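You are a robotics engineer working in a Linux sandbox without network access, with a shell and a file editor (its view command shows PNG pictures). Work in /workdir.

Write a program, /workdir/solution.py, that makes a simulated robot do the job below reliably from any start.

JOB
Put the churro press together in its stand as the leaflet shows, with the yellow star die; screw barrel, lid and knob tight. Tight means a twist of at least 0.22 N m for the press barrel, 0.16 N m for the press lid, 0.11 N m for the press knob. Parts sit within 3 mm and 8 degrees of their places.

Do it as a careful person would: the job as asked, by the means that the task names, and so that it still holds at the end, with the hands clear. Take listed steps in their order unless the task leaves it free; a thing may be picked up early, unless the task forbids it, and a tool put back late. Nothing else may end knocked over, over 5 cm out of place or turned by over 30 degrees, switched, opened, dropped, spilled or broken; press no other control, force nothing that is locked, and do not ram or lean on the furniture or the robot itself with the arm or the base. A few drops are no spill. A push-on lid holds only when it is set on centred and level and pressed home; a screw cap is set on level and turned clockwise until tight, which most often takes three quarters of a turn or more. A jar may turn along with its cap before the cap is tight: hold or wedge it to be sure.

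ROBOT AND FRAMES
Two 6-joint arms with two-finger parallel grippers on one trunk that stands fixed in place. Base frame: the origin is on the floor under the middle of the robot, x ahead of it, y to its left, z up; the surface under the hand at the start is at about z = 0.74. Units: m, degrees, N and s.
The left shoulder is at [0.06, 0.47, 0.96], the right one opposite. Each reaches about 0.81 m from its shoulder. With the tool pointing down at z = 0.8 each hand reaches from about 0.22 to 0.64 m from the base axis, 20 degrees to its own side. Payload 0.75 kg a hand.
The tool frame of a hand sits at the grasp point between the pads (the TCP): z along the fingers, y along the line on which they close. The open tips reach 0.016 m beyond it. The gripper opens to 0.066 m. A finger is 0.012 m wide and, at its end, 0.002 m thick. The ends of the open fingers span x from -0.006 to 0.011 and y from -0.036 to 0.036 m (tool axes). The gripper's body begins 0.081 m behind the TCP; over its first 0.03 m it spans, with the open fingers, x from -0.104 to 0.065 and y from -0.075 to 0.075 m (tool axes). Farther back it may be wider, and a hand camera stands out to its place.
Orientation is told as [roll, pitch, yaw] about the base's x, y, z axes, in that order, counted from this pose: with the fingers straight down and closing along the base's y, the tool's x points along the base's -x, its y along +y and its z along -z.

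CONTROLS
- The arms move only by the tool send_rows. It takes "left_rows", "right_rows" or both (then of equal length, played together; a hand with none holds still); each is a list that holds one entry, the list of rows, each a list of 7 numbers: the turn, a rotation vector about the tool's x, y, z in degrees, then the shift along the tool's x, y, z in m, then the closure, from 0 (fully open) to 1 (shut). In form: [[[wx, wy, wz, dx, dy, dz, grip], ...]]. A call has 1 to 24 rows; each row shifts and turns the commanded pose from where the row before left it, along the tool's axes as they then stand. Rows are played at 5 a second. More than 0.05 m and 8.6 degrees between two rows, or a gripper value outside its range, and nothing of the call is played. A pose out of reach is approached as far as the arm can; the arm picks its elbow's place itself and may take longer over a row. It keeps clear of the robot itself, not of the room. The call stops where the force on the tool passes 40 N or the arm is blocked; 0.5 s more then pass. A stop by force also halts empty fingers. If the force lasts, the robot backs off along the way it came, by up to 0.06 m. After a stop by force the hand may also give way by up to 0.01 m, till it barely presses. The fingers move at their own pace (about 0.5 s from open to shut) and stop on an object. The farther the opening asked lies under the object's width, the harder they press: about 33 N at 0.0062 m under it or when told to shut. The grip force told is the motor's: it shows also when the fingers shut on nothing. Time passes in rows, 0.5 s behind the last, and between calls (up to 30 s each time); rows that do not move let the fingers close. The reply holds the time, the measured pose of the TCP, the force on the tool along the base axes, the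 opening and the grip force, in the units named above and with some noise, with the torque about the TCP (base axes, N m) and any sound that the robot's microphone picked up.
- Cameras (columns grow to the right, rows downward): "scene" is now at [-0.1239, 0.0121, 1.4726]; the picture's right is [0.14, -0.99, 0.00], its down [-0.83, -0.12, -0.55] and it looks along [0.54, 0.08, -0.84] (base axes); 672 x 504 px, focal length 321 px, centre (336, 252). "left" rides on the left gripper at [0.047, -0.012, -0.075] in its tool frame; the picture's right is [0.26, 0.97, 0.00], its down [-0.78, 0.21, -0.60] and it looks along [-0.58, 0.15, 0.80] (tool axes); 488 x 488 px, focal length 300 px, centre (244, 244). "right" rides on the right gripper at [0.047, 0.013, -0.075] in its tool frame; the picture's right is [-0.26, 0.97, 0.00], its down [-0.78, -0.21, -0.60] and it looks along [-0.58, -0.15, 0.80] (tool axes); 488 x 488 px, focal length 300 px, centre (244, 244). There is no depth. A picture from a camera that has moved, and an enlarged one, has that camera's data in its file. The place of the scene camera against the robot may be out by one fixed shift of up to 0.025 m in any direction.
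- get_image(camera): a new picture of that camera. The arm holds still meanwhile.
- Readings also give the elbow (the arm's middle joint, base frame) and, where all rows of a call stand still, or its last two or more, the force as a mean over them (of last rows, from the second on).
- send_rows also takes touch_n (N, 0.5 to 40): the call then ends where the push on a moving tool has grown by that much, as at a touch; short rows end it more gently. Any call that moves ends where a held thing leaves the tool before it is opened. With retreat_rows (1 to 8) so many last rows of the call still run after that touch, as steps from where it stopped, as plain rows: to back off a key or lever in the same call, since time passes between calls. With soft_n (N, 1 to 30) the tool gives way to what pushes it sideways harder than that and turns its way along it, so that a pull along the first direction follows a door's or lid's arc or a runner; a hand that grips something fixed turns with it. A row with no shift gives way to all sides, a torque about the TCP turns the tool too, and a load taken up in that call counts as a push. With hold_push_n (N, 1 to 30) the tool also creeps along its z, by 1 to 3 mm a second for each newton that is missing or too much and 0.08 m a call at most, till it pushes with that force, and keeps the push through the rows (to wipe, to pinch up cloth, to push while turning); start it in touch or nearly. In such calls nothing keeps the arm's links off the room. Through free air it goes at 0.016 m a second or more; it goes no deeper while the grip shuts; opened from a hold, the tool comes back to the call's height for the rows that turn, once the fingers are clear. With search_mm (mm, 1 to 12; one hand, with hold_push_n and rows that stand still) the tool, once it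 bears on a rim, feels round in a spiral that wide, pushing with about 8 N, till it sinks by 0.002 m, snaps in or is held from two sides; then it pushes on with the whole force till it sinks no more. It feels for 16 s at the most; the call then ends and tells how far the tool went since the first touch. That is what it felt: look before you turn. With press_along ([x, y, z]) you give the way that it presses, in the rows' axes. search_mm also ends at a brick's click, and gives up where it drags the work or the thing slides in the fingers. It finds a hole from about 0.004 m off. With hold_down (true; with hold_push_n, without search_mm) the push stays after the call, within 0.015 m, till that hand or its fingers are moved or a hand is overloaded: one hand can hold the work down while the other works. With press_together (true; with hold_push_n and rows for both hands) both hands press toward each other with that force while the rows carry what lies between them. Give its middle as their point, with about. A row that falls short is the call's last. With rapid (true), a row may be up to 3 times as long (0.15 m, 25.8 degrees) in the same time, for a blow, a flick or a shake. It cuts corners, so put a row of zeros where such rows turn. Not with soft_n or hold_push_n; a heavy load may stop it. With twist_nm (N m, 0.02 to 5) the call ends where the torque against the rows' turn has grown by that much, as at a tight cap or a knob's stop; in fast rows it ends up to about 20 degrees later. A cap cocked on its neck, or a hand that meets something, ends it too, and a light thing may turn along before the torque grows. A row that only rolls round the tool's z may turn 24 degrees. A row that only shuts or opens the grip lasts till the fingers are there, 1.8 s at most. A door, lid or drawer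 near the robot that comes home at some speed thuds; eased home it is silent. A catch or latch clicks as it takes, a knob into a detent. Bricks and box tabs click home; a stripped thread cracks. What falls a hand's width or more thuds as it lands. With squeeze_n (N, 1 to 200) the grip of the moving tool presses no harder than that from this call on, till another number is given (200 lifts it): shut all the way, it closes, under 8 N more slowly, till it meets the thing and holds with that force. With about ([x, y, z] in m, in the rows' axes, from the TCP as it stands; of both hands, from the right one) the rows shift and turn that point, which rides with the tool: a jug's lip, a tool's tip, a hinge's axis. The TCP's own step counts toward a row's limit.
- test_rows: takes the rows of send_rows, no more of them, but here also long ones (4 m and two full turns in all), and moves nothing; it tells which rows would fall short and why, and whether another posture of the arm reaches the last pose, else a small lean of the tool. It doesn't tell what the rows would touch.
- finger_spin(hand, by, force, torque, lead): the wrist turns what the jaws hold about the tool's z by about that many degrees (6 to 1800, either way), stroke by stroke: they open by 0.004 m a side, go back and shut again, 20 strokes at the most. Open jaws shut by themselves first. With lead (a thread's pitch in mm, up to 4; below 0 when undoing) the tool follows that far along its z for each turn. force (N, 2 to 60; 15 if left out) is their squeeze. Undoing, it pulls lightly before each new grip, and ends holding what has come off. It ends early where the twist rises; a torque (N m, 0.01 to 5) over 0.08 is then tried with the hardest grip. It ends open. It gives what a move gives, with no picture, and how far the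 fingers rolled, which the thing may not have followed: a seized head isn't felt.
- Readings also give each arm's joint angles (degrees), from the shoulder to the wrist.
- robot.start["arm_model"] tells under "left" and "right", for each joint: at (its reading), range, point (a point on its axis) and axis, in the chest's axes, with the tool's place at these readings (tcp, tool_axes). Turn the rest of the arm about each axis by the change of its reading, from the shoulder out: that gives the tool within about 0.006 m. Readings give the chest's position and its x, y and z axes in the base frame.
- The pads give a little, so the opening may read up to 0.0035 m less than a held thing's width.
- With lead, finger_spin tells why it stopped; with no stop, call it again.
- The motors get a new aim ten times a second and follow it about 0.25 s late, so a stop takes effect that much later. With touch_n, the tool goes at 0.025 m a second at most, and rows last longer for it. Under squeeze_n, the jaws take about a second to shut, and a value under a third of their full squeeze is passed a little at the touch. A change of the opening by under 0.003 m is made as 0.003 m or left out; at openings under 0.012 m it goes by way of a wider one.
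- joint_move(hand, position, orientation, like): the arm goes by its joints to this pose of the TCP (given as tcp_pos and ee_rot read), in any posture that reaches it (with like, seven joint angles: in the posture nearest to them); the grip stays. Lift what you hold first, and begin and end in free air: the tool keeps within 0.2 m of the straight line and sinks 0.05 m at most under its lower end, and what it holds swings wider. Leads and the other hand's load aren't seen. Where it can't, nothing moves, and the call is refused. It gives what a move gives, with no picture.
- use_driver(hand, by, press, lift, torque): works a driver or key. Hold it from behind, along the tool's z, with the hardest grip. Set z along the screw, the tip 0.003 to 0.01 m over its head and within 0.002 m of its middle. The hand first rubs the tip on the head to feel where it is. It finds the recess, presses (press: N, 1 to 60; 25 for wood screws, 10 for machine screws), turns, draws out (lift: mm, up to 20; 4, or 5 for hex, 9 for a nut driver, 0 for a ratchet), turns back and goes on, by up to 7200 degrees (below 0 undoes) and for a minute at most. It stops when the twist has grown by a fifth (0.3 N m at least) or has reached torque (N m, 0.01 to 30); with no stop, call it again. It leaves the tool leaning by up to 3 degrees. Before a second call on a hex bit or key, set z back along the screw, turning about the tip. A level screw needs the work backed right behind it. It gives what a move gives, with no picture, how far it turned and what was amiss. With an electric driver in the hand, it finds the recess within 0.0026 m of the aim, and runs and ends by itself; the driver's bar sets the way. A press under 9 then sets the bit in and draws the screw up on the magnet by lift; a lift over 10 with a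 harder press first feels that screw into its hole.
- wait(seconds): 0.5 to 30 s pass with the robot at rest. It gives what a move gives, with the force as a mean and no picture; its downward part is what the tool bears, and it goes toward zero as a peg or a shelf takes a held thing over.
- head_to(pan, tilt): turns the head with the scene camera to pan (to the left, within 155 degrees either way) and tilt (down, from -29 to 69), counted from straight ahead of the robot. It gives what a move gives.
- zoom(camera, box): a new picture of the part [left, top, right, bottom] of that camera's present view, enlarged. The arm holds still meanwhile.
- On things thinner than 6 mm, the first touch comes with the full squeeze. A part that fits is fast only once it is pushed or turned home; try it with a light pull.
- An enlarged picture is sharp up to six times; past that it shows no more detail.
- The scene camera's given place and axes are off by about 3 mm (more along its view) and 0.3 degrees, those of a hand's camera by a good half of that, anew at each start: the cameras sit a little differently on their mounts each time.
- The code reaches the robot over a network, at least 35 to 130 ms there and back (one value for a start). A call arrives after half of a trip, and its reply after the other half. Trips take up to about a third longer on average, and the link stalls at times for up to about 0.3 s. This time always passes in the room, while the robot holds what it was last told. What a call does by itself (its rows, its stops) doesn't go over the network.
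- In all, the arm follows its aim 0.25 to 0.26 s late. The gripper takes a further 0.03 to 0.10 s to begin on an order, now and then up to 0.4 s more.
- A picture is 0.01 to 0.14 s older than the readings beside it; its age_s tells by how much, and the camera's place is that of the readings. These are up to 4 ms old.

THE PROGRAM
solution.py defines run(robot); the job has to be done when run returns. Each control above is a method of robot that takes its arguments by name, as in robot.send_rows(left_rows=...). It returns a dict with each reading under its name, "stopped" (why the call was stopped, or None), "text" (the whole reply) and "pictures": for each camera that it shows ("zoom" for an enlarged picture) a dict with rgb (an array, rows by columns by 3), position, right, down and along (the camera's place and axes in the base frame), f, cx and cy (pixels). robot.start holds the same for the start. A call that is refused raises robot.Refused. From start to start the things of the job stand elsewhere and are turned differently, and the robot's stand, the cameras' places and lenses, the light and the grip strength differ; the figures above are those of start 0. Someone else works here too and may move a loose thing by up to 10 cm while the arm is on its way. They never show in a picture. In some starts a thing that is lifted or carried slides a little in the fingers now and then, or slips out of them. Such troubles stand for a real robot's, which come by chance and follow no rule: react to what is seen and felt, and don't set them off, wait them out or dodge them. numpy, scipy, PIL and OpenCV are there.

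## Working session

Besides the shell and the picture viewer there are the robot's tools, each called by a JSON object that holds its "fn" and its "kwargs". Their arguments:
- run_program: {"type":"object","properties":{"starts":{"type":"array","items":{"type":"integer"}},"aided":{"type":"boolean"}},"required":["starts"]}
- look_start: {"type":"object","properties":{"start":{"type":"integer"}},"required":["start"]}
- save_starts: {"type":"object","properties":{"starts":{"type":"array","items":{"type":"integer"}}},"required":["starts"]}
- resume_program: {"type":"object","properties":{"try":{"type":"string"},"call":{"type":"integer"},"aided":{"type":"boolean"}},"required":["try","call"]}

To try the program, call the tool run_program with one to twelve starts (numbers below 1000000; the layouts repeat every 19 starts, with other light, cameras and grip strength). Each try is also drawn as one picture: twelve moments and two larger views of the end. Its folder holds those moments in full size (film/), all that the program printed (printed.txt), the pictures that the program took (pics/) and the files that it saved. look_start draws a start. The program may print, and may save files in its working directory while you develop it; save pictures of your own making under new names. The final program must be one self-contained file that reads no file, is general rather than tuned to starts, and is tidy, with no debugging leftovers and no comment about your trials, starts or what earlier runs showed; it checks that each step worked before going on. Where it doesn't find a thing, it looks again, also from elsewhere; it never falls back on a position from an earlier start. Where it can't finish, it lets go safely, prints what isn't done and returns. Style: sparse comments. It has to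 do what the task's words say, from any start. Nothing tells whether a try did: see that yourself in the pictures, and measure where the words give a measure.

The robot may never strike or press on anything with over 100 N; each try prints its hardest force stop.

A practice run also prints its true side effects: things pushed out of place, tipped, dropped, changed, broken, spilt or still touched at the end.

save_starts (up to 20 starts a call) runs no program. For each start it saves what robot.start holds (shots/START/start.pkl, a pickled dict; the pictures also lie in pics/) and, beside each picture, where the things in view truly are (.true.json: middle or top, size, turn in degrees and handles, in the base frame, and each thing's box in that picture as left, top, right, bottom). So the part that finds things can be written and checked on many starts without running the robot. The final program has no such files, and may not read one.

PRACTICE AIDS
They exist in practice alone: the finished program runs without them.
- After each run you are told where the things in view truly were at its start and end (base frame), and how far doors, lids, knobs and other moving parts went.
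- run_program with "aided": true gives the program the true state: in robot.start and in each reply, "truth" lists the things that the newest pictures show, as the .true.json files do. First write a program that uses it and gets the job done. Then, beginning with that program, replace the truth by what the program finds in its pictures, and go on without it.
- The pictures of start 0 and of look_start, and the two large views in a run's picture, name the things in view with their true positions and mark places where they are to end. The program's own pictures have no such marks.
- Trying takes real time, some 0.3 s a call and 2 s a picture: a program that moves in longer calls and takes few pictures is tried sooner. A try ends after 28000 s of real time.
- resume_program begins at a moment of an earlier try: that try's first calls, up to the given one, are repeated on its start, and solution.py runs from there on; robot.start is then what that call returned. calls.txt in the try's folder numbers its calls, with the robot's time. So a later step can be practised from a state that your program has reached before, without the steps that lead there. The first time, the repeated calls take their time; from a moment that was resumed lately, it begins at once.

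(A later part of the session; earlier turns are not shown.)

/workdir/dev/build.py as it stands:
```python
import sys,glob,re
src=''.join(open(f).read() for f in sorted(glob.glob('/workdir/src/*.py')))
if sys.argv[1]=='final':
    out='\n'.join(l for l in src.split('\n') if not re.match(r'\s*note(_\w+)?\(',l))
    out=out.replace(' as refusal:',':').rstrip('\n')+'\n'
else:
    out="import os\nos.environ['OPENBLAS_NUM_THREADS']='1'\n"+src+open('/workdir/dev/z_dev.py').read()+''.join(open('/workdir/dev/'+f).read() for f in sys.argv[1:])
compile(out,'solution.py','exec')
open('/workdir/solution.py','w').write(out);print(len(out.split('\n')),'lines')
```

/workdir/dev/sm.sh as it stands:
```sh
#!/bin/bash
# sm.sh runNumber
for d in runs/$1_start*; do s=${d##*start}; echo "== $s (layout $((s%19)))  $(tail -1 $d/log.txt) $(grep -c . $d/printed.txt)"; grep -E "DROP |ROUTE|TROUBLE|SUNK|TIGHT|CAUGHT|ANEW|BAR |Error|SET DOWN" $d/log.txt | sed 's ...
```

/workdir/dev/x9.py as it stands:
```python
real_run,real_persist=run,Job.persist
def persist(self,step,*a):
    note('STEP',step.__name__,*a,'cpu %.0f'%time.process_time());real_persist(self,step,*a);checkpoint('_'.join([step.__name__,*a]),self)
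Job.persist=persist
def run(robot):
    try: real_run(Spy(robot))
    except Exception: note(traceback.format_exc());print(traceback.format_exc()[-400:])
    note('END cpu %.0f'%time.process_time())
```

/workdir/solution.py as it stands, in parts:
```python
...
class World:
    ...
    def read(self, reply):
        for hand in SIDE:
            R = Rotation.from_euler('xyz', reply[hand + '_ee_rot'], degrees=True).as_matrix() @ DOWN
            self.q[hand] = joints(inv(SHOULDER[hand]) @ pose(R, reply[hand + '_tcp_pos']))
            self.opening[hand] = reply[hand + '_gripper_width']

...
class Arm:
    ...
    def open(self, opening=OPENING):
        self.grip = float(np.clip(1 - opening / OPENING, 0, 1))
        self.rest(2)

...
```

```bash
cd /workdir && cat src/g_eyes.py src/e_world.py
```

```text
# ----------------------------------------------------------------- looking

# How far, in mm and degrees, a thing may have shifted unseen.
PLAY = {'hand': ([3, 0.6, 3], [1, 6, 1]), 'stand': ([1, 1, 2], [1.5, 1.5, 8]), 'flat': ([5, 5, 0.1], [0.05, 0.05, 6]),
        'loose': (4, 6)}
LANDMARKS = ('stand', 'ring', 'die', 'green die', 'white die', 'lid', 'bar')


class Eyes:
    def __init__(self, robot, world):
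        self.robot, self.world, self.ground = robot, world, None
        self.focal = {camera: data['f'] for camera, data in robot.start['pictures'].items()}
        self.sightings, self.vain = dict.fromkeys(SIDE, 0), dict.fromkeys(LOOKS, 0)

    def face_table(self):
        self.robot.head_to(pan=5, tilt=52)
        self.robot.wait(seconds=0.5)
        data = self.robot.get_image(camera='scene')['pictures']['scene']
        R = Rotation.from_matrix(np.stack([data['right'], data['down'], data['along']], 1)).as_matrix()
        self.world.unknown('scene', pose(R, data['position']), covariance(12, 0.35))

    def zoom(self, camera, low, high):
        return self.robot.zoom(camera=camera, box=np.r_[low, high].round(2).tolist())['pictures']['zoom']

    def mosaic(self, camera):
        """A wide picture pieced together from enlarged ones."""
        corner, factor, columns = ((84, 120), 4, 3) if camera == 'scene' else ((0, 0), 2, 2)
        size = FRAME[camera] / factor
        tiles = [[self.zoom(camera, corner + size * (i, j), corner + size * (i + 1, j + 1)) for i in range(columns)]
                 for j in range(2)]
        return Picture(dict(tiles[0][0], rgb=np.vstack([np.hstack([tile['rgb'] for tile in row]) for row in tiles])))

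    def close_up(self, camera, points, margin):
        """A picture enlarged round points of the room; None where they are out of view."""
        P, frame, f = apply(inv(self.world.pose(camera)), points), FRAME[camera], self.focal[camera]
        P = P[P[:, 2] > 0.02]
        low = ((P[:, :2] - margin) / P[:, 2:] * f + frame / 2).min(0, initial=9e9).clip(0, frame)
        high = ((P[:, :2] + margin) / P[:, 2:] * f + frame / 2).max(0, initial=0).clip(0, frame)
        if (high - low).min() < 5:
            return None
        half = frame / 2 * np.clip(((high - low) / frame).max(), 1 / 6, 1)
        if half[0] > 0.45 * frame[0]:
            return Picture(self.robot.get_image(camera=camera)['pictures'][camera])
        middle = np.clip((low + high) / 2, half, frame - half)
        return Picture(self.zoom(camera, middle - half, middle + half))

    def variants(self, name, cov):
        """The moves, in its own axes, that a thing may have made unseen."""
        holder = self.world.holder[name]
        if holder in SIDE:
            pad = inv(self.world.local(name)) @ pose(p=PAD)
            swings = [*map(ry, np.radians(range(-60, 61, 5))), *map(rx, np.radians([-15, -8, 8, 15]))]
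            slides = [pose(p=self.world.pose(name)[2, :3] * z * MM) for z in (3, -3, -6, -10)]
            return [pad @ pose(R) @ inv(pad) for R in swings] + slides
        if holder and name == 'bar':
            return [pose(rz(a)) for a in np.radians(range(0, 180, 6))]
        if holder:
            return [pose(p=UP * z * MM) for z in (-6, -3, 3, 6)]
        spread, axes = np.linalg.eigh(cov[:3, :3])
        return [pose(p=axes[:, 2] * k * max(np.sqrt(spread[2]), 2 * MM)) for k in (-3, -2, -1, 1, 2, 3)]

    def check(self, name, camera, reach=0.006, picture=None):
        """Tells whether a thing is within reach of where it should be (None if hidden), and learns from it."""
        world, shape, holder = self.world, SHAPES[name], self.world.holder[name]
        (T, cov), hidden = world.expect(camera, name), world.screen(camera, [name])
        edges = shape.outline(inv(T)[:3, 3])[0]
        edges = edges[~hidden(apply(T, edges))]
        reach += 2 * np.sqrt(np.trace(cov[:3, :3]))
        picture = len(edges) > 20 and (picture or self.close_up(camera, apply(world.pose(name), edges), reach))
        if not picture:
            note('  hidden', name, camera)
            return None
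        mm, degrees = PLAY['hand' if holder in SIDE else holder or ('flat' if name in HEAVY else 'loose')]
        doubt, play = 2 * cov + covariance(0.6, 0.3), covariance(mm, degrees, world.local(name)[:3, :3])
        pixels = int(min(min(reach, 0.02) * picture.f / norm(apply(T, edges)).mean(), 160))
        fit = picture.fit(shape, T, hidden, doubt)
        if fit.score < 0.88 or world.surprise(camera, name, fit) > 20:
            slid = picture.slide(shape, T, hidden, pixels)
            for share in (0.1, 1):
                other = picture.fit(shape, slid, hidden, doubt + share * play)
                fit = other if other.score > fit.score + 0.03 else fit
        if fit.score < 0.72 and name not in ROUGH:
            others = [picture.fit(shape, picture.slide(shape, T @ move, hidden, pixels), hidden, doubt + 0.2 * play)
                      for move in self.variants(name, cov)]
            other = max(others, key=lambda other: other.score * min(other.share, fit.share) ** 0.5)
            note('   variants %.2f -> %.2f share %.2f' % (fit.score, other.score, other.share))
            fit = other if other.score > max(fit.score + 0.08, 0.66) else fit
        note_fit(world, picture, camera, name, T, fit, hidden)
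        if fit.score < LOOKS[name].score:
            return None if fit.share < 0.3 else False
        if world.surprise(camera, name, fit) > (25 if holder in SIDE and name in TALL else 50):
            if holder:
                world.put(name, world.pose(camera) @ fit.T, mm, degrees, holder)
            else:
                world.lay(name, world.pose(camera) @ fit.T)
        world.learn(camera, name, fit)
        return True

    def sees(self, name, *cameras, reach=0.006):
        """Looks with each of the cameras."""
        return any([self.check(name, camera, reach) for camera in cameras])

    def seated(self, name):
        """Tells whether a part that was lost sits in the press."""
        world, seat = self.world, SEATS[name]
        world.put(name, shifted(world.pose('stand'), UP * seat.rest), [1, 1, 3], [1.5, 1.5, 5], 'stand')
        if not (self.check(name, 'scene', 0.01) and norm(world.local(name)[:2, 3]) < 0.004
                and abs(world.local(name)[2, 3] - seat.rest - 0.003) < 0.006):
            world.forget(name)
        return name in world.holder

    def lose(self, name):
        """Notes where a thing was sought in vain, lest something that only looks like it mislead again."""
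        self.vain[name] += distances(self.world, [name], 0.01) < 0.01
        self.world.forget(name)

    def find(self, name, camera, picture):
        if camera == 'scene':
            area = self.ground.open & (self.vain[name] < 2)
        else:
            area = self.ground.open | self.ground.open.any(0) & (GRID[..., 0] < 0.25)
        fit = search(picture, self.world, camera, name, area)
        if fit:
            self.world.lay(name, self.world.pose(camera) @ fit.T)
            self.world.learn(camera, name, fit)
        note('FIND', name, camera, fit and '%.2f %s' % (fit.score, where(self.world.pose(name))), truth(name))
        return bool(fit)

    def survey(self):
        """Looks over the whole table: forgets the things that have gone and seeks all that are missing."""
        if 'scene' not in self.world.slot:
            self.face_table()
        world, picture = self.world, self.mosaic('scene')
        for name in world.loose():
            if self.check(name, 'scene', 0.004, picture) is False:
                world.forget(name)
        for group in (HEAVY, [name for name in LOOKS if name not in HEAVY]):
            self.ground = Ground(picture, world)
            for name in group:
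                if not (name in world.holder or name in world.offered and self.seated(name)):
                    self.find(name, 'scene', picture)
        self.ground = Ground(picture, world)
        world.keep_out = world.keep_out or self.ground.bulks
        note_survey(world, picture)

    def viewpoints(self, arm, point, distances, room):
        """Random postures from which the arm's camera looks at a point."""
        random, mount, poses = arm.random, MOUNT[arm.hand], []
        for _ in range(200):
            R = rot(np.r_[random.uniform(-0.7, 0.7, 2), 0]) @ rz(random.uniform(-np.pi, np.pi)) @ DOWN
            ahead = unit(np.r_[random.uniform(-0.15, 0.15, 2), 1]) * random.uniform(*distances)
            ray = rot([0, 0.3, 0]) @ mount[:3, :3] @ ahead
            poses.append(pose(R, point - R @ (mount[:3, 3] + ray)))
        q = self.world.joints(arm.hand, np.array(poses))
        return q[(leeway(q) > 0.05) & (q[:, 2] > 50 * DEG) & (arm.clearance(q) > room)]

    def calibrate(self, arm):
        """Looks at things from the postures that tell most about how the arm differs from its readings."""
        world, floor = self.world, covariance(0.25, 0.25)
        views = [(name, q) for name in LANDMARKS if name in world.holder and self.sightings[arm.hand] < 10
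                 for q in self.viewpoints(arm, world.pose(name)[:3, 3], (0.17, 0.27), 0.045)[:40]]

        def worth(view):
            cov = world.expect(arm.hand, *view)[1][:5, :5]
            gain = np.linalg.slogdet(np.eye(5) + np.linalg.solve(floor[:5, :5], cov))[1]
            return gain - 0.4 * abs(view[1] - arm.q).max()

        while views and self.sightings[arm.hand] < 10:
            name, q = views.pop(int(np.argmax([worth(view) for view in views])))
            arm.travel(q, 0.04)
            if self.check(name, arm.hand):
                self.sightings[arm.hand] += 1
            elif self.check(name, 'scene') is False:
                raise Trouble(f'the {name} is not where it was')

    def hunt(self, arms, name):
        """Seeks a thing with the hands' cameras, from high up, first where the head sees least."""
        world = self.world
        unseen = self.ground.open * (0.1 + covered(world, 'scene', TRAYS)) * (GRID[..., 0] < 0.62)
        if name in world.slot:
            unseen = unseen + (norm(GRID - world.pose(name)[:3, 3] * [1, 1, 0] - UP * TABLE) < 0.1)
        for _ in range(10):
            point = GRID.reshape(-1, 3)[ndimage.uniform_filter(unseen, int(0.2 / CELL)).argmax()]
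            unseen = unseen * (norm(GRID - point) > 0.13)
            arm, idle = sorted(arms, key=lambda arm: -SIDE[arm.hand] * point[1])
            idle.park()
            q = self.viewpoints(arm, point, (0.32, 0.42), 0.045)
            T = world.tool(arm.hand, q) @ MOUNT[arm.hand]
            steep = unit(T[:, :3, 3] - point - [0.1, 0, 0])[:, 2] * (T[:, 2, 3] > TABLE + 0.33)
            if steep.any():
                arm.travel(q[steep.argmax()], 0.04)
                if self.find(name, arm.hand, self.mosaic(arm.hand)):
                    return
        raise Trouble(f'the {name} is nowhere to be seen')


# ------------------------------------------------------------- world model

def covariance(mm, degrees, R=np.eye(3)):
    """Of a pose with axes R, from its doubt along and about its parent's axes."""
    sd = np.r_[np.ones(3) * mm * MM, np.ones(3) * degrees * DEG]
    A = np.kron(np.eye(2), R)
    return A.T @ np.diag(sd ** 2) @ A


TRUNK = [(Shape().solid(rectangle(626, 1220), 0, 102), pose(p=[-0.13, 0, TABLE]))] + [
    (Shape().solid(88, 90, 165).solid(62, 90, 260), pose(p=[*T[:2, 3], TABLE])) for T in SHOULDER.values()]


class Sight:
    """A part's pose as one camera saw it, linearised about the present estimate."""

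    def __init__(self, eye, thing, fit):
        self.eye, self.thing, self.T, self.at = eye, thing, fit.T, None
        ray = np.r_[max(0.002, 0.8 * fit.blur) * inv(fit.T)[:3, 3], 0, 0, 0]
        floor = (covariance(0.15, 0.15) + np.outer(ray, ray)) / max(fit.share, 0.2)
        self.info = np.linalg.inv(np.linalg.inv(fit.info + 1e-2 * np.eye(6)) + floor)

    def error(self, world):
        if self.at is None or abs(world.x[self.index] - self.at).max() > 0.002:
            T, self.J, self.index = world.predict(self.eye, self.thing)
            self.miss, self.at = offset(self.T, T), world.x[self.index]
        return self.miss + self.J @ (world.x[self.index] - self.at)


class World:
    """Where the parts are, and how arms and cameras differ from their readings, fitted to all sightings."""

    def __init__(self):
        self.x, self.cov, self.prior = np.zeros(0), np.zeros((0, 0)), np.zeros((0, 0))
        self.slot, self.guess, self.sights = {}, [], []
        self.holder, self.keep_out, self.offered = {}, [], set()
        self.q, self.opening = {}, {}
        for hand in SIDE:
            self.unknown((hand, 'joints'), None, np.diag(np.radians([1.2, 0.8, 0.8, 3, 2, 3]) ** 2))
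            self.unknown((hand, 'base'), SHOULDER[hand], covariance([3, 3, 2], [0.35, 0.35, 0.01]))
            self.unknown(hand, MOUNT[hand], covariance(1.8, 0.2))

    def read(self, reply):
        for hand in SIDE:
            R = Rotation.from_euler('xyz', reply[hand + '_ee_rot'], degrees=True).as_matrix() @ DOWN
            self.q[hand] = joints(inv(SHOULDER[hand]) @ pose(R, reply[hand + '_tcp_pos']))
            self.opening[hand] = reply[hand + '_gripper_width']

    def unknown(self, key, T, cov):
        self.slot[key] = len(self.guess)
        self.guess.append(T)
        self.x = np.r_[self.x, np.zeros(6)]
        self.cov, self.prior = block_diag(self.cov, cov), block_diag(self.prior, np.linalg.inv(cov))

    def put(self, name, T, mm, degrees, holder=None):
        """From now on the part is about at T and goes along with its holder, a hand or the stand."""
        self.holder[name] = holder
        T = inv(self.frame(holder)) @ T
        self.unknown(name, T, covariance(mm, degrees, T[:3, :3]))

    def lay(self, name, T):
        """The thing rests by itself, about at T."""
        if name in HEAVY:
            self.put(name, pose(levelled(T)[:3, :3], [*T[:2, 3], TABLE]), [30, 30, 0.1], [0.05, 0.05, 10])
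        elif lean(T) < 4 * DEG:
            self.put(name, levelled(T), [30, 30, 6], [1, 1, 10])
        else:
            self.put(name, T, [30, 30, 6], 8)

    def forget(self, name):
        self.put(name, self.pose(name), 50, 30)
        del self.holder[name]

    def value(self, slot):
        return nudged(self.guess[slot], self.x[6 * slot:6 * slot + 6])

    def local(self, key):
        return self.value(self.slot[key])

    def zeros(self, hand):
        return self.x.reshape(-1, 6)[self.slot[hand, 'joints']]

    def links(self, hand, q=None):
        return self.local((hand, 'base')) @ frames((self.q[hand] if q is None else q) + self.zeros(hand))

    def tool(self, hand, q=None):
        return self.links(hand, q)[..., -1, :, :]

    def joints(self, hand, T):
        return joints(inv(self.local((hand, 'base'))) @ T) - self.zeros(hand)

    def frame(self, holder):
        return self.tool(holder) if holder in SIDE else self.local(holder) if holder else pose()

    def carrier(self, key):
        holder = key if key in SIDE else self.holder.get(key)
        return self.slot[key], holder, self.q[holder] if holder in SIDE else self.slot.get(holder)

    def pose(self, key):
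        """Of a part or a camera, in the room."""
        return self.frame(self.carrier(key)[1]) @ self.local(key)

    def loose(self):
        return [name for name, holder in self.holder.items() if holder is None]

    def held(self, hand):
        return next((name for name, holder in self.holder.items() if holder == hand), None)

    def chain(self, slot, holder, state):
        T, motions = self.value(slot), {}
        if holder in SIDE:
            F = self.links(holder, state)
            T = F[-1] @ T
            motions = {self.slot[holder, 'base']: adjoint(self.local((holder, 'base'))),
                       self.slot[holder, 'joints']: jacobian(F, np.zeros(3))}
        elif holder:
            T, motions = self.value(state) @ T, {state: adjoint(self.value(state))}
        return T, {**motions, slot: adjoint(T)}

    def predict(self, eye, thing):
        """A thing's pose in a camera's frame, and its derivative by the unknowns at index."""
        (C, ours), (T, its) = self.chain(*eye), self.chain(*thing)
        slots = sorted({*ours, *its})
        J = adjoint(inv(T)) @ np.hstack([its.get(k, 0) - ours.get(k, 0) for k in slots])
        return inv(C) @ T, J, (6 * np.array(slots)[:, None] + np.arange(6)).ravel()

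    def expect(self, camera, name, q=None):
        eye = self.carrier(camera) if q is None else (self.slot[camera], camera, q)
        T, J, index = self.predict(eye, self.carrier(name))
        return T, J @ self.cov[np.ix_(index, index)] @ J.T

    def sight(self, camera, name, fit):
        rough = fit._replace(info=fit.info / 500)
        return Sight(self.carrier(camera), self.carrier(name), rough if name in ROUGH else fit)

    def surprise(self, camera, name, fit):
        sight = self.sight(camera, name, fit)
        miss = sight.error(self)
        return miss @ np.linalg.solve(self.expect(camera, name)[1] + np.linalg.inv(sight.info), miss)

    def learn(self, camera, name, fit):
        self.sights.append(self.sight(camera, name, fit))
        for round_ in range(3):
            H, g = self.prior.copy(), self.prior @ self.x
            for sight in self.sights:
                miss = sight.error(self)
                new = round_ == 0 and sight is self.sights[-1]
                A = sight.J.T @ sight.info / (1 if new else 1 + miss @ sight.info @ miss / 15)
                H[np.ix_(sight.index, sight.index)] += A @ sight.J
                g[sight.index] += A @ miss
            self.x = self.x - np.linalg.solve(H, g)
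        self.cov = np.linalg.inv(H)

    def bodies(self, skip=()):
        return TRUNK + [(SHAPES[name], self.pose(name)) for name, holder in self.holder.items()
                        if name not in skip and (holder != 'stand' or holder in self.holder)]

    def laden(self, name):
        """A thing's shape, with the parts that it carries as solids that hide its edges."""
        shape, heights = copy(SHAPES[name]), {part: self.local(part)[2, 3] for part in self.holder}
        shape.solids = shape.solids + [(section, z0 + z, z1 + z, hole) for part, z in heights.items()
                                       if self.holder[part] == name for section, z0, z1, hole in SHAPES[part].solids]
        return shape

    def room(self, centres, radii, skip=()):
        """The least distance, up to 5 cm, from each set of balls to the things in the room."""
        P = centres.reshape(-1, 3)
        r = np.broadcast_to(radii, centres.shape[:-1]).ravel()
        least = np.minimum(P[:, 2] - r - TABLE, 0.05)
        for shape, T in self.bodies(skip) + self.keep_out:
            middle, size = apply(T, shape.middle), shape.size + 0.05
            near = np.flatnonzero(abs(P[:, 1] - middle[1]) < size + r)
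            near = near[norm(P[near] - middle) < size + r[near]]
            least[near] = np.minimum(least[near], shape.distance(apply(inv(T), P[near])) - r[near])
        return least.reshape(centres.shape[:-1]).min(-1)

    def screen(self, camera, skip):
        """A function that tells which points, in the camera's frame, something else hides."""
        C = self.pose(camera)
        bodies = [(shape, inv(T) @ C) for shape, T in self.bodies(skip)]
        middles = np.array([apply(inv(M), shape.middle) for shape, M in bodies])
        sizes = np.array([shape.size for shape, _ in bodies])
        hands = [(inv(self.tool(hand)) @ C, self.opening[hand]) for hand in SIDE]
        arms = [arm_balls(self.links(hand), hand_balls(0)) for hand in SIDE if hand != camera]

        def hidden(Q):
            near = balls_hide(Q, np.zeros(3), middles, sizes).any(0)
            masks = [shape.hides(apply(M, Q), M[:3, 3], 0.2 * MM) for (shape, M), ok in zip(bodies, near) if ok]
            masks += [fingers_hide(apply(M, Q), M[:3, 3], opening) for M, opening in hands]
            masks += [balls_hide(apply(C, Q), C[:3, 3], centres[r > 0], r[r > 0]).any(1) for centres, r in arms]
            return np.any(masks, 0)
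        return hidden
```

```bash
cd /workdir && python3 dev/build.py x9.py && python3 -c "import ast;ast.parse(open('solution.py').read())" && wc -l solution.py && cp -r src dev/src_old7
```

```text
2013 lines
2012 solution.py
```

{"fn": "run_program", "kwargs": {"starts": [106,97,110,96,102,104,99,100,101,103,108,112], "aided": true}}

```text
start 106: the program ran to its end; ended at 464 s after 294 calls; force stops 9, the hardest at 40 N; side effects: none; picture: runs/029_start106/film.png
truly, at the start (base frame, m): press stand middle [0.577, 0.028, 0.765], turned 80.0 degrees; nozzle ring middle [0.533, 0.22, 0.758], turned -90.0 degrees; star die middle [0.375, 0.299, 0.75], turned 126.0 degrees; sealing ring middle [0.533, 0.33, 0.756], turned -90.0 degrees; press piston middle [0.581, -0.374, 0.838], turned 49.0 degrees; handle bar middle [0.438, -0.16, 0.754], turned -90.0 degrees; press barrel middle [0.56, -0.107, 0.811], turned -117.0 degrees; press lid middle [0.51, -0.233, 0.757], turned 108.0 degrees; press knob middle [0.362, -0.275, 0.753], turned -176.0 degrees; flat die middle [0.443, 0.2, 0.758], turned -90.0 degrees; nozzle tray middle [0.488, 0.28, 0.749], turned -90.0 degrees; round die middle [0.443, 0.36, 0.758], turned -90.0 degrees; barrel tray middle [0.488, -0.2, 0.749], turned -90.0 degrees; churro press leaflet middle [0.784, 0.001, 0.873], turned -91.0 degrees
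truly, at the end (base frame, m): press stand middle [0.561, 0.017, 0.765], turned 86.0 degrees; nozzle ring middle [0.533, 0.22, 0.758], turned -90.0 degrees; star die middle [0.375, 0.299, 0.75], turned 126.0 degrees; sealing ring middle [0.533, 0.33, 0.756], turned -90.0 degrees; press piston middle [0.581, -0.374, 0.838], turned 49.0 degrees; handle bar middle [0.438, -0.16, 0.754], turned -90.0 degrees; press barrel middle [0.56, -0.107, 0.811], turned -117.0 degrees; press lid middle [0.51, -0.233, 0.757], turned 108.0 degrees; press knob middle [0.362, -0.275, 0.753], turned -176.0 degrees; round die middle [0.443, 0.36, 0.758], turned -90.0 degrees; nozzle tray middle [0.488, 0.28, 0.749], turned -90.0 degrees
Trying again: the right arm was stopped.
Trying again: the right arm was stopped.
Trying again: the right arm was stopped.
Trying again: the right arm was stopped.
Trying again: the right arm was stopped.
Trying again: the right arm was stopped.
Trying again: the right arm was stopped.
Stopped: the right arm was stopped. Not done: bring the stand within reach, fit the ring, fit the die, fit the seal, fit the barrel, fit the piston, fit the lid, fit the bar, fit the knob, square the bar.
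Trying again: the right arm was stopped.

start 97: the program ran to its end; ended at 1679 s after 1291 calls; force stops 5, the hardest at 40 N; side effects: none; picture: runs/029_start97/film.png
truly, at the start (base frame, m): press stand middle [0.484, -0.013, 0.765], turned -95.0 degrees; nozzle ring middle [0.475, 0.132, 0.758], turned 82.0 degrees; star die middle [0.311, 0.27, 0.749], turned 45.0 degrees; sealing ring middle [0.483, 0.28, 0.756], turned -90.0 degrees; press piston middle [0.529, -0.418, 0.838], turned 57.0 degrees; handle bar middle [0.388, -0.21, 0.754], turned -90.0 degrees; press barrel middle [0.445, -0.16, 0.811], turned -32.0 degrees; press lid middle [0.421, -0.437, 0.751], turned 103.0 degrees; press knob middle [0.327, -0.32, 0.753], turned 85.0 degrees; flat die middle [0.393, 0.15, 0.758], turned -90.0 degrees; nozzle tray middle [0.438, 0.23, 0.749], turned -90.0 degrees; round die middle [0.393, 0.31, 0.758], turned -90.0 degrees; churro press leaflet middle [0.735, -0.02, 0.873], turned -96.0 degrees; barrel tray middle [0.438, -0.25, 0.749], turned -90.0 degrees
truly, at the end (base frame, m): press stand middle [0.285, -0.037, 0.765], turned -96.0 degrees; nozzle ring middle [0.285, -0.037, 0.792], turned 82.0 degrees; star die middle [0.285, -0.038, 0.783], turned -82.0 degrees; sealing ring middle [0.284, -0.037, 0.794], turned -29.0 degrees; handle bar middle [0.284, -0.038, 0.97], turned -95.0 degrees; press barrel middle [0.285, -0.037, 0.861], turned 126.0 degrees; press lid middle [0.285, -0.037, 0.929], turned -33.0 degrees; press knob middle [0.284, -0.037, 0.991], turned 0.0 degrees; round die middle [0.393, 0.31, 0.758], turned -90.0 degrees; barrel tray middle [0.438, -0.25, 0.749], turned -90.0 degrees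; nozzle tray middle [0.438, 0.23, 0.749], turned -90.0 degrees
Trying again: the right arm was stopped.
Trying again: the right arm was stopped.
Trying again: the right arm was stopped.
Trying again: the right arm was stopped.
Trying again: the right arm was stopped.
Trying again: the right arm was stopped.
The press is assembled.

start 110: the program ran to its end; ended at 485 s after 354 calls; force stops 0; side effects: none; picture: runs/029_start110/film.png
truly, at the start (base frame, m): press stand middle [0.504, 0.001, 0.765], turned -81.0 degrees; nozzle ring middle [0.494, 0.212, 0.758], turned 95.0 degrees; star die middle [0.385, 0.23, 0.758], turned -90.0 degrees; sealing ring middle [0.475, 0.279, 0.756], turned -90.0 degrees; press piston middle [0.51, -0.424, 0.838], turned 179.0 degrees; handle bar middle [0.388, -0.21, 0.754], turned -90.0 degrees; press barrel middle [0.469, -0.174, 0.768], turned -148.0 degrees; press lid middle [0.371, -0.432, 0.751], turned -16.0 degrees; press knob middle [0.278, -0.313, 0.753], turned 152.0 degrees; flat die middle [0.384, 0.15, 0.758], turned -90.0 degrees; barrel tray middle [0.438, -0.25, 0.749], turned -90.0 degrees; nozzle tray middle [0.43, 0.229, 0.749], turned -90.0 degrees; round die middle [0.385, 0.31, 0.758], turned -90.0 degrees
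truly, at the end (base frame, m): press stand middle [0.28, -0.06, 0.765], turned -80.0 degrees; nozzle ring middle [0.28, -0.06, 0.792], turned -82.0 degrees; star die middle [0.28, -0.06, 0.783], turned -118.0 degrees; sealing ring middle [0.28, -0.061, 0.801], turned -58.0 degrees; press piston middle [0.51, -0.424, 0.838], turned 179.0 degrees; handle bar middle [0.388, -0.21, 0.754], turned -90.0 degrees; press barrel middle [0.469, -0.174, 0.768], turned -158.0 degrees; press lid middle [0.371, -0.432, 0.751], turned -16.0 degrees; press knob middle [0.278, -0.313, 0.753], turned 152.0 degrees; round die middle [0.385, 0.31, 0.758], turned -90.0 degrees; barrel tray middle [0.438, -0.25, 0.749], turned -90.0 degrees; nozzle tray middle [0.429, 0.23, 0.749], turned -90.0 degrees
Trying again: the stand is not where it was.
Trying again: the seal does not sit right.
Trying again: the seal does not sit right.
Trying again: the seal does not sit right.
Trying again: the seal does not sit right.
Trying again: the seal does not sit right.
Trying again: the seal does not sit right.
Trying again: the seal does not sit right.
Stopped: the seal does not sit right. Not done: fit the seal, fit the barrel, fit the piston, fit the lid, fit the bar, fit the knob, square the bar.

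start 96: the program ran to its end; ended at 1777 s after 1267 calls; force stops 1, the hardest at 40 N; side effects: none; picture: runs/029_start96/film.png
truly, at the start (base frame, m): press stand middle [0.458, 0.028, 0.765], turned -96.0 degrees; nozzle ring middle [0.472, 0.235, 0.758], turned -54.0 degrees; star die middle [0.305, 0.298, 0.749], turned 177.0 degrees; sealing ring middle [0.483, 0.33, 0.756], turned -90.0 degrees; press piston middle [0.557, -0.294, 0.838], turned 165.0 degrees; handle bar middle [0.403, -0.188, 0.754], turned 61.0 degrees; press barrel middle [0.491, -0.102, 0.811], turned 19.0 degrees; press lid middle [0.499, -0.204, 0.757], turned 58.0 degrees; press knob middle [0.33, -0.34, 0.753], turned 135.0 degrees; flat die middle [0.393, 0.2, 0.758], turned -90.0 degrees; barrel tray middle [0.438, -0.2, 0.749], turned -90.0 degrees; nozzle tray middle [0.438, 0.28, 0.749], turned -90.0 degrees; round die middle [0.393, 0.36, 0.758], turned -90.0 degrees; churro press leaflet middle [0.731, 0.042, 0.873], turned -82.0 degrees
truly, at the end (base frame, m): press stand middle [0.282, 0.077, 0.765], turned -99.0 degrees; nozzle ring middle [0.282, 0.077, 0.792], turned -100.0 degrees; press piston middle [0.282, 0.077, 0.89], turned -21.0 degrees; handle bar middle [0.282, 0.078, 0.97], turned -98.0 degrees; press barrel middle [0.282, 0.077, 0.861], turned 150.0 degrees; press lid middle [0.282, 0.077, 0.929], turned -86.0 degrees; press knob middle [0.282, 0.077, 0.991], turned -29.0 degrees; round die middle [0.393, 0.36, 0.758], turned -90.0 degrees; nozzle tray middle [0.438, 0.28, 0.749], turned -90.0 degrees; flat die middle [0.393, 0.2, 0.758], turned -90.0 degrees
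Trying again: the stand is not where it was.
Trying again: the left arm was stopped.
Trying again: the knob is not where it was.
Trying again: the left arm was stopped.
The press is assembled.

start 102: the program ran to its end; ended at 1610 s after 1167 calls; force stops 0; side effects: none; picture: runs/029_start102/film.png
truly, at the start (base frame, m): press stand middle [0.294, 0.042, 0.765], turned -76.0 degrees; nozzle ring middle [0.383, 0.22, 0.758], turned -90.0 degrees; star die middle [0.254, 0.284, 0.755], turned -82.0 degrees; sealing ring middle [0.383, 0.33, 0.756], turned -90.0 degrees; press piston middle [0.217, -0.378, 0.838], turned -133.0 degrees; handle bar middle [0.288, -0.16, 0.754], turned -90.0 degrees; press barrel middle [0.402, -0.172, 0.768], turned 79.0 degrees; press lid middle [0.424, -0.384, 0.751], turned 105.0 degrees; press knob middle [0.227, -0.297, 0.753], turned -85.0 degrees; flat die middle [0.293, 0.2, 0.758], turned -90.0 degrees; barrel tray middle [0.338, -0.2, 0.749], turned -90.0 degrees; nozzle tray middle [0.338, 0.28, 0.749], turned -90.0 degrees; churro press leaflet middle [0.637, 0.028, 0.873], turned -92.0 degrees; round die middle [0.293, 0.36, 0.758], turned -90.0 degrees
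truly, at the end (base frame, m): press stand middle [0.284, 0.063, 0.765], turned -76.0 degrees; nozzle ring middle [0.283, 0.063, 0.792], turned -77.0 degrees; star die middle [0.282, 0.063, 0.783], turned -86.0 degrees; sealing ring middle [0.284, 0.064, 0.794], turned -141.0 degrees; handle bar middle [0.283, 0.064, 0.97], turned 105.0 degrees; press barrel middle [0.283, 0.063, 0.861], turned 64.0 degrees; press lid middle [0.283, 0.063, 0.929], turned 153.0 degrees; press knob middle [0.283, 0.063, 0.991], turned 121.0 degrees; round die middle [0.292, 0.36, 0.758], turned -90.0 degrees; nozzle tray middle [0.337, 0.28, 0.749], turned -90.0 degrees; yellow t-shirt middle [0.591, 0.518, 0.777], its own corners (two of the hem, then the upper outer ends) [[0.588, 0.522, 0.769], [0.597, 0.513, 0.746], [0.613, 0.587, 0.746], [0.602, 0.438, 0.766]], the middle of its top edge [0.653, 0.522, 0.75], 21% lying open; flat die middle [0.292, 0.2, 0.758], turned -90.0 degrees; white wash basket middle [0.598, 0.525, 0.78], turned 0.0 degrees; barrel tray middle [0.335, -0.204, 0.749], turned -90.0 degrees
truly, parts that move: front door knob turns from 0 (shut) to 55 (open) degrees: -0 at the start, -0 to -0 on the way, -0 at the end; front door latch bolt slides from 0 (shut) to 13 (open) mm: -0 at the start, -0 to -0 on the way, -0 at the end
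The press is assembled.

start 104: the program ran to its end; ended at 1767 s after 1351 calls; force stops 0; side effects: none; picture: runs/029_start104/film.png
truly, at the start (base frame, m): press stand middle [0.411, 0.098, 0.765], turned 86.0 degrees; nozzle ring middle [0.472, 0.307, 0.758], turned -13.0 degrees; star die middle [0.372, 0.346, 0.756], turned 134.0 degrees; sealing ring middle [0.483, 0.38, 0.756], turned -90.0 degrees; press piston middle [0.363, -0.307, 0.838], turned 71.0 degrees; handle bar middle [0.386, -0.118, 0.754], turned -87.0 degrees; press barrel middle [0.453, -0.061, 0.768], turned -114.0 degrees; press lid middle [0.476, -0.17, 0.757], turned -132.0 degrees; press knob middle [0.445, -0.292, 0.753], turned 40.0 degrees; flat die middle [0.393, 0.25, 0.758], turned -90.0 degrees; nozzle tray middle [0.438, 0.33, 0.749], turned -90.0 degrees; round die middle [0.393, 0.41, 0.758], turned -90.0 degrees; barrel tray middle [0.438, -0.15, 0.749], turned -90.0 degrees; churro press leaflet middle [0.732, -0.038, 0.873], turned -87.0 degrees
truly, at the end (base frame, m): press stand middle [0.323, 0.133, 0.765], turned 88.0 degrees; nozzle ring middle [0.322, 0.133, 0.792], turned -34.0 degrees; handle bar middle [0.323, 0.133, 0.97], turned 88.0 degrees; press barrel middle [0.322, 0.133, 0.861], turned 60.0 degrees; press lid middle [0.322, 0.133, 0.929], turned -1.0 degrees; press knob middle [0.323, 0.133, 0.991], turned 142.0 degrees; round die middle [0.394, 0.415, 0.758], turned -90.0 degrees; nozzle tray middle [0.439, 0.335, 0.749], turned -90.0 degrees; flat die middle [0.394, 0.255, 0.758], turned -90.0 degrees
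Trying again: the right arm was stopped.
Trying again: something is in the way of the left hand.
The press is assembled.

start 99: the program ran to its end; ended at 1443 s after 1084 calls; force stops 0; side effects: none; picture: runs/029_start99/film.png
truly, at the start (base frame, m): press stand middle [0.377, 0.08, 0.765], turned -173.0 degrees; nozzle ring middle [0.503, 0.302, 0.758], turned 176.0 degrees; star die middle [0.31, 0.349, 0.749], turned 72.0 degrees; sealing ring middle [0.483, 0.38, 0.756], turned -90.0 degrees; press piston middle [0.52, -0.327, 0.838], turned 138.0 degrees; handle bar middle [0.383, -0.084, 0.754], turned 107.0 degrees; press barrel middle [0.491, -0.061, 0.811], turned -90.0 degrees; press lid middle [0.487, -0.146, 0.757], turned -90.0 degrees; press knob middle [0.347, -0.331, 0.753], turned 36.0 degrees; barrel tray middle [0.442, -0.146, 0.749], turned -90.0 degrees; flat die middle [0.393, 0.25, 0.758], turned -90.0 degrees; nozzle tray middle [0.438, 0.33, 0.749], turned -90.0 degrees; round die middle [0.393, 0.41, 0.758], turned -90.0 degrees; churro press leaflet middle [0.731, -0.008, 0.873], turned -105.0 degrees
truly, at the end (base frame, m): press stand middle [0.314, 0.122, 0.765], turned -172.0 degrees; nozzle ring middle [0.314, 0.122, 0.792], turned 125.0 degrees; star die middle [0.314, 0.121, 0.783], turned -14.0 degrees; sealing ring middle [0.314, 0.122, 0.794], turned -115.0 degrees; handle bar middle [0.314, 0.121, 0.97], turned 8.0 degrees; press barrel middle [0.314, 0.122, 0.861], turned 56.0 degrees; press lid middle [0.314, 0.122, 0.929], turned 115.0 degrees; press knob middle [0.314, 0.121, 0.991], turned 113.0 degrees; round die middle [0.394, 0.414, 0.758], turned -90.0 degrees; nozzle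 tray middle [0.439, 0.334, 0.749], turned -90.0 degrees; flat die middle [0.394, 0.253, 0.758], turned -90.0 degrees
The press is assembled.

start 100: the program ran to its end; ended at 1418 s after 1026 calls; force stops 0; side effects: none; picture: runs/029_start100/film.png
truly, at the start (base frame, m): press stand middle [0.373, 0.21, 0.765], turned -86.0 degrees; nozzle ring middle [0.37, 0.362, 0.758], turned 158.0 degrees; star die middle [0.355, 0.535, 0.755], turned -2.0 degrees; sealing ring middle [0.383, 0.48, 0.756], turned -90.0 degrees; press piston middle [0.386, -0.075, 0.844], turned -23.0 degrees; handle bar middle [0.288, -0.01, 0.754], turned -90.0 degrees; press barrel middle [0.339, 0.041, 0.811], turned 171.0 degrees; press lid middle [0.397, -0.224, 0.751], turned 56.0 degrees; press knob middle [0.264, -0.157, 0.759], turned -132.0 degrees; barrel tray middle [0.338, -0.05, 0.749], turned -90.0 degrees; flat die middle [0.293, 0.35, 0.758], turned -90.0 degrees; nozzle tray middle [0.338, 0.43, 0.749], turned -90.0 degrees; round die middle [0.293, 0.51, 0.758], turned -90.0 degrees; churro press leaflet middle [0.635, 0.152, 0.873], turned -94.0 degrees
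truly, at the end (base frame, m): press stand middle [0.373, 0.21, 0.765], turned -86.0 degrees; nozzle ring middle [0.373, 0.21, 0.792], turned 92.0 degrees; press piston middle [0.373, 0.21, 0.89], turned 174.0 degrees; handle bar middle [0.374, 0.211, 0.97], turned 94.0 degrees; press barrel middle [0.373, 0.21, 0.861], turned -76.0 degrees; press lid middle [0.373, 0.21, 0.929], turned -178.0 degrees; press knob middle [0.373, 0.21, 0.991], turned 152.0 degrees; round die middle [0.293, 0.511, 0.758], turned -90.0 degrees; nozzle tray middle [0.338, 0.432, 0.749], turned -90.0 degrees; flat die middle [0.293, 0.351, 0.758], turned -90.0 degrees
truly, parts that move: front door knob turns from 0 (shut) to 55 (open) degrees: -0 at the start, -0 to -0 on the way, -0 at the end
The press is assembled.

start 101: the program ran to its end; ended at 478 s after 294 calls; force stops 8, the hardest at 40 N; side effects: none; picture: runs/029_start101/film.png
truly, at the start (base frame, m): press stand middle [0.519, 0.055, 0.765], turned 96.0 degrees; nozzle ring middle [0.475, 0.249, 0.758], turned 8.0 degrees; star die middle [0.325, 0.312, 0.75], turned 151.0 degrees; sealing ring middle [0.483, 0.33, 0.756], turned -90.0 degrees; press piston middle [0.506, -0.371, 0.838], turned -98.0 degrees; handle bar middle [0.388, -0.152, 0.754], turned -93.0 degrees; press barrel middle [0.491, -0.113, 0.811], turned -93.0 degrees; press lid middle [0.467, -0.215, 0.757], turned -21.0 degrees; press knob middle [0.427, -0.382, 0.753], turned -90.0 degrees; barrel tray middle [0.436, -0.195, 0.749], turned -93.0 degrees; flat die middle [0.393, 0.2, 0.758], turned -90.0 degrees; nozzle tray middle [0.438, 0.28, 0.749], turned -90.0 degrees; round die middle [0.393,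 0.36, 0.758], turned -90.0 degrees
truly, at the end (base frame, m): press stand middle [0.508, 0.058, 0.765], turned 94.0 degrees; nozzle ring middle [0.475, 0.249, 0.758], turned 8.0 degrees; star die middle [0.325, 0.312, 0.75], turned 151.0 degrees; sealing ring middle [0.483, 0.33, 0.756], turned -90.0 degrees; press piston middle [0.506, -0.371, 0.838], turned -98.0 degrees; handle bar middle [0.388, -0.152, 0.754], turned -93.0 degrees; press barrel middle [0.491, -0.113, 0.811], turned -93.0 degrees; press lid middle [0.467, -0.215, 0.757], turned -21.0 degrees; press knob middle [0.427, -0.382, 0.753], turned -90.0 degrees; round die middle [0.393, 0.36, 0.758], turned -90.0 degrees; nozzle tray middle [0.438, 0.28, 0.749], turned -90.0 degrees; flat die middle [0.393, 0.2, 0.758], turned -90.0 degrees
Trying again: the left arm was stopped.
Trying again: the left arm was stopped.
Trying again: the left arm was stopped.
Trying again: the left arm was stopped.
Trying again: the left arm was stopped.
Trying again: the left arm was stopped.
Trying again: the left arm was stopped.
Stopped: the left arm was stopped. Not done: bring the stand within reach, fit the ring, fit the die, fit the seal, fit the barrel, fit the piston, fit the lid, fit the bar, fit the knob, square the bar.

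start 103: the program ran to its end; ended at 468 s after 301 calls; force stops 8, the hardest at 40 N; side effects: none; picture: runs/029_start103/film.png
truly, at the start (base frame, m): press stand middle [0.535, 0.04, 0.765], turned 75.0 degrees; nozzle ring middle [0.487, 0.246, 0.758], turned -166.0 degrees; star die middle [0.366, 0.279, 0.756], turned 28.0 degrees; sealing ring middle [0.483, 0.33, 0.756], turned -90.0 degrees; press piston middle [0.41, -0.347, 0.838], turned 90.0 degrees; handle bar middle [0.388, -0.16, 0.754], turned -90.0 degrees; press barrel middle [0.454, -0.103, 0.811], turned 20.0 degrees; press lid middle [0.514, -0.366, 0.751], turned -124.0 degrees; press knob middle [0.304, -0.247, 0.753], turned 160.0 degrees; barrel tray middle [0.438, -0.2, 0.749], turned -90.0 degrees; flat die middle [0.393, 0.2, 0.758], turned -90.0 degrees; nozzle tray middle [0.438, 0.28, 0.749], turned -90.0 degrees; round die middle [0.393, 0.36, 0.758], turned -90.0 degrees
truly, at the end (base frame, m): press stand middle [0.531, 0.041, 0.765], turned 74.0 degrees; nozzle ring middle [0.487, 0.246, 0.758], turned -166.0 degrees; star die middle [0.366, 0.279, 0.756], turned 28.0 degrees; sealing ring middle [0.483, 0.33, 0.756], turned -90.0 degrees; press piston middle [0.41, -0.347, 0.838], turned 90.0 degrees; handle bar middle [0.388, -0.16, 0.754], turned -90.0 degrees; press barrel middle [0.454, -0.103, 0.811], turned 20.0 degrees; press lid middle [0.514, -0.366, 0.751], turned -124.0 degrees; press knob middle [0.304, -0.247, 0.753], turned 160.0 degrees; round die middle [0.393, 0.36, 0.758], turned -90.0 degrees; nozzle tray middle [0.438, 0.28, 0.749], turned -90.0 degrees; flat die middle [0.393, 0.2, 0.758], turned -90.0 degrees
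Trying again: the left arm was stopped.
Trying again: the left arm was stopped.
Trying again: the left arm was stopped.
Trying again: the left arm was stopped.
Trying again: the left arm was stopped.
Trying again: the left arm was stopped.
Trying again: the left arm was stopped.
Stopped: the left arm was stopped. Not done: bring the stand within reach, fit the ring, fit the die, fit the seal, fit the barrel, fit the piston, fit the lid, fit the bar, fit the knob, square the bar.

start 108: the program ran to its end; ended at 1594 s after 1150 calls; force stops 1, the hardest at 40 N; side effects: none; picture: runs/029_start108/film.png
truly, at the start (base frame, m): press stand middle [0.481, 0.143, 0.765], turned 177.0 degrees; nozzle ring middle [0.454, 0.318, 0.758], turned 14.0 degrees; star die middle [0.259, 0.412, 0.749], turned -107.0 degrees; sealing ring middle [0.433, 0.43, 0.756], turned -90.0 degrees; press piston middle [0.321, -0.193, 0.844], turned 56.0 degrees; handle bar middle [0.341, -0.07, 0.754], turned -90.0 degrees; press barrel middle [0.443, -0.051, 0.811], turned -90.0 degrees; press lid middle [0.401, -0.176, 0.757], turned 103.0 degrees; press knob middle [0.256, -0.174, 0.753], turned -53.0 degrees; flat die middle [0.343, 0.3, 0.758], turned -90.0 degrees; barrel tray middle [0.393, -0.136, 0.749], turned -90.0 degrees; nozzle tray middle [0.388, 0.38, 0.749], turned -90.0 degrees; round die middle [0.343, 0.46, 0.758], turned -90.0 degrees; churro press leaflet middle [0.682, 0.106, 0.873], turned -87.0 degrees
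truly, at the end (base frame, m): press stand middle [0.373, 0.17, 0.765], turned 177.0 degrees; nozzle ring middle [0.373, 0.17, 0.792], turned -5.0 degrees; press piston middle [0.374, 0.171, 0.89], turned -8.0 degrees; handle bar middle [0.374, 0.171, 0.97], turned 177.0 degrees; press barrel middle [0.373, 0.17, 0.861], turned 104.0 degrees; press lid middle [0.373, 0.17, 0.929], turned -20.0 degrees; press knob middle [0.374, 0.171, 0.991], turned 0.0 degrees; round die middle [0.343, 0.46, 0.758], turned -90.0 degrees; nozzle tray middle [0.388, 0.38, 0.749], turned -90.0 degrees; flat die middle [0.343, 0.3, 0.758], turned -90.0 degrees
Trying again: the die is not where it was.
Trying again: the left arm was stopped.
The press is assembled.

start 112: the program ran to its end; ended at 1657 s after 1251 calls; force stops 1, the hardest at 40 N; side effects: none; picture: runs/029_start112/film.png
truly, at the start (base frame, m): press stand middle [0.524, 0.132, 0.765], turned 180.0 degrees; nozzle ring middle [0.534, 0.341, 0.758], turned -134.0 degrees; star die middle [0.443, 0.38, 0.758], turned -90.0 degrees; sealing ring middle [0.533, 0.43, 0.756], turned -90.0 degrees; press piston middle [0.4, -0.286, 0.838], turned 18.0 degrees; handle bar middle [0.438, -0.06, 0.754], turned -90.0 degrees; press barrel middle [0.559, -0.001, 0.811], turned 14.0 degrees; press lid middle [0.535, -0.117, 0.757], turned 25.0 degrees; press knob middle [0.322, -0.234, 0.753], turned 66.0 degrees; barrel tray middle [0.488, -0.1, 0.749], turned -90.0 degrees; flat die middle [0.443, 0.3, 0.758], turned -90.0 degrees
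truly, at the end (base frame, m): press stand middle [0.373, 0.178, 0.765], turned 180.0 degrees; nozzle ring middle [0.373, 0.178, 0.792], turned 178.0 degrees; press piston middle [0.373, 0.177, 0.89], turned -101.0 degrees; handle bar middle [0.374, 0.177, 0.97], turned 180.0 degrees; press barrel middle [0.373, 0.178, 0.861], turned -137.0 degrees; press lid middle [0.373, 0.178, 0.929], turned -150.0 degrees; press knob middle [0.373, 0.177, 0.991], turned -16.0 degrees; round die middle [0.443, 0.46, 0.758], turned -90.0 degrees; flat die middle [0.443, 0.3, 0.758], turned -90.0 degrees; nozzle tray middle [0.488, 0.38, 0.749], turned -90.0 degrees
Trying again: the right arm was stopped.
Trying again: the knob is not where it was.
The press is assembled.
```

```bash
cd /workdir && dev/sm.sh 029 | cut -c1-1100; cat dev/lg.sh
```

```text
== 100 (layout 5)  1026  1418 END cpu 61 1
118 ring 0.5;175 die 1.4;222 seal 1.5;272 barrel 0.4;360 TIGHT barrel;432 piston -3.4;475 relay;539 lid 0.2;625 TIGHT lid;684 bar -3.4;727 relay;775 knob -0.3;779 CAUGHT True;967 TIGHT knob;978 BAR askew -50.3;1001 BAR askew 13.5;1020 BAR askew 0.1;
== 101 (layout 6)   294   478 END cpu 30 8
87 !! the left arm was stopped @tow>play;115 !! the left arm was stopped @tow>play;145 !! the left arm was stopped @tow>play;174 !! the left arm was stopped @tow>play;202 !! the left arm was stopped @tow>play;230 !! the left arm was stopped @tow>play;260 !! the left arm was stopped @tow>play;288 !! the left arm was stopped @tow>play;
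== 102 (layout 7)  1167  1610 END cpu 80 1
139 ring 0.3;187 die 0.0;228 seal 0.2;270 relay;313 barrel 0.7;404 TIGHT barrel;479 piston -3.2;528 relay;570 relay;634 lid -0.2;742 TIGHT lid;803 bar -0.3;853 relay;907 knob 0.1;911 CAUGHT True;1107 TIGHT knob;1118 BAR askew -61.1;1141 BAR askew 12.9;1160 BAR askew 0.6;
== 103 (layout 8)   301   468 END cpu 30 8
88 !! the left arm was stopped @tow>play;116 !! the left arm was stopped @tow>play;148 !! the left arm was stopped @tow>play;175 !! the left arm was stopped @tow>play;208 !! the left arm was stopped @tow>play;236 !! the left arm was stopped @tow>play;263 !! the left arm was stopped @tow>play;295 !! the left arm was stopped @tow>play;
== 104 (layout 9)  1351  1767 END cpu 103 3
139 ring 9.2;164 ring 0.1;216 die 0.2;263 seal 1.6;297 !! the right arm was stopped @follow>play;355 relay;404 barrel 0.3;488 TIGHT barrel;530 piston 132.7;588 piston -2.7;634 relay;652 !! something is in the way of the left hand @take_hold>seize;723 lid -0.5;831 TIGHT lid;876 bar 28.9;910 bar -1.3;957 relay;957 ROUTE relaxed 0.6 0;966 ROUTE relaxed 0.6 0.4;985 ROUTE relaxed 0.6 0;1007 knob 3.9;1011 CAUGHT False;1034 knob 4.0;1038 CAUGHT False;1062 knob 4.0;1066 CAUGHT False;1096 knob -0.3;1100 CAUGHT True;1291 TIGHT knob;1302 BAR askew -63.0;1325 BAR askew 12.0;1344 BAR askew -0.0;
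== 106 (layout 11)   294   464 END cpu 29 9
90 !! the right arm was stopped @tow>play;118 !! the right arm was stopped @tow>play;146 !! the right arm was stopped @tow>play;174 !! the right arm was stopped @tow>play;202 !! the right arm was stopped @tow>play;232 !! the right arm was stopped @tow>play;260 !! the right arm was stopped @tow>play;280 !! the right arm was stopped @line_up>play;285 !! the right arm was stopped @follow>play;
== 108 (layout 13)  1150  1594 END cpu 68 3
157 ring 0.2;173 !! the die is not where it was @pick>hover;218 die 0.3;267 seal 1.1;310 relay;358 barrel -0.1;452 TIGHT barrel;526 piston -2.6;572 relay;638 lid -0.4;726 TIGHT lid;789 bar -2.9;833 relay;885 knob -0.0;889 CAUGHT True;1045 !! the left arm was stopped @press>play;1092 TIGHT knob;1103 BAR askew -57.4;1124 BAR askew 12.0;1147 BAR askew -0.0;
== 110 (layout 15)   354   485 END cpu 48 9
51 !! the stand is not where it was @ prepare:1540 > calibrate:1305;173 ring 0.5;224 die 2.0;271 seal 0.6;277 !! the seal does not sit right @ mount:1847 > inspect:1749;289 !! the seal does not sit right @ mount:1847 > inspect:1749;300 !! the seal does not sit right @ mount:1847 > inspect:1749;310 !! the seal does not sit right @ mount:1847 > inspect:1749;320 !! the seal does not sit right @ mount:1847 > inspect:1749;331 !! the seal does not sit right @ mount:1847 > inspect:1749;342 !! the seal does not sit right @ mount:1847 > inspect:1749;352 !! the seal does not sit right @ mount:1847 > inspect:1749;
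== 112 (layout 17)  1251  1657 END cpu 76 3
151 ring 0.2;201 die 1.5;248 seal 1.5;291 relay;335 barrel 0.2;422 TIGHT barrel;461 !! the right arm was stopped @follow>play;478 relay;549 piston -3.5;590 relay;659 lid -0.0;743 TIGHT lid;804 bar -2.6;820 !! the knob is not where it was @pick>hover;858 relay;906 knob 4.1;910 CAUGHT False;932 knob 4.0;936 CAUGHT False;958 knob 4.0;962 CAUGHT False;989 knob -0.2;993 CAUGHT True;1188 TIGHT knob;1199 BAR askew -54.0;1224 BAR askew 12.6;1245 BAR askew 0.1;
== 96 (layout 1)  1267  1777 END cpu 78 5
31 !! the stand is not where it was @ prepare:1540 > calibrate:1305;170 ring 0.6;200 !! the left arm was stopped @follow>play;247 die -0.3;297 seal 0.7;356 relay;402 barrel 0.1;508 TIGHT barrel;587 piston -2.7;636 relay;705 lid -0.0;794 TIGHT lid;854 bar -0.5;870 !! the knob is not where it was @pick>hover;916 relay;968 knob 0.1;972 CAUGHT True;1165 !! the left arm was stopped @press>play;1209 TIGHT knob;1220 BAR askew -71.4;1244 BAR askew 12.1;1264 BAR askew 0.3;
== 97 (layout 2)  1291  1678 END cpu 62 7
85 !! the right arm was stopped @tow>play;111 !! the right arm was stopped @tow>play;138 !! the right arm was stopped @tow>play;165 !! the right arm was stopped @tow>play;193 !! the right arm was stopped @tow>play;292 ring 0.2;348 die 1.2;393 seal 0.2;423 !! the right arm was stopped @follow>play;474 barrel 0.2;585 TIGHT barrel;665 piston -3.1;721 lid 33.1;773 lid -0.0;881 TIGHT lid;940 bar -3.4;993 knob 1.6;997 CAUGHT True;1232 TIGHT knob;1244 BAR askew 79.5;1266 BAR askew 8.2;1287 BAR askew 0.4;
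== 99 (layout 4)  1084  1443 END cpu 69 1
146 ring -0.1;198 die 0.6;244 seal 1.3;299 relay;347 barrel -0.5;438 TIGHT barrel;514 piston -2.9;559 relay;623 lid 0.0;710 TIGHT lid;776 bar -1.7;820 relay;820 ROUTE relaxed 0.6 0;828 ROUTE relaxed 0.6 0.4;844 ROUTE relaxed 0.6 0;872 knob -0.3;876 CAUGHT True;1067 TIGHT knob;1078 BAR askew -0.2;
#!/bin/bash
# lg.sh run from to
awk -v a=$2 -v b=$3 '$1>=a && $1<=b' runs/$1/log.txt | sed 's/  */ /g; s/ @ .*> \([a-z_]*:[0-9]* > [a-z_]*\):[0-9]*$/ @ \1/; s/score //; s/share /sh /; s/lean/L/; s/yaw/Y/; s/^ \([0-9]*\) [0-9]*/\1/' | cut -c1-${4:-150}
```

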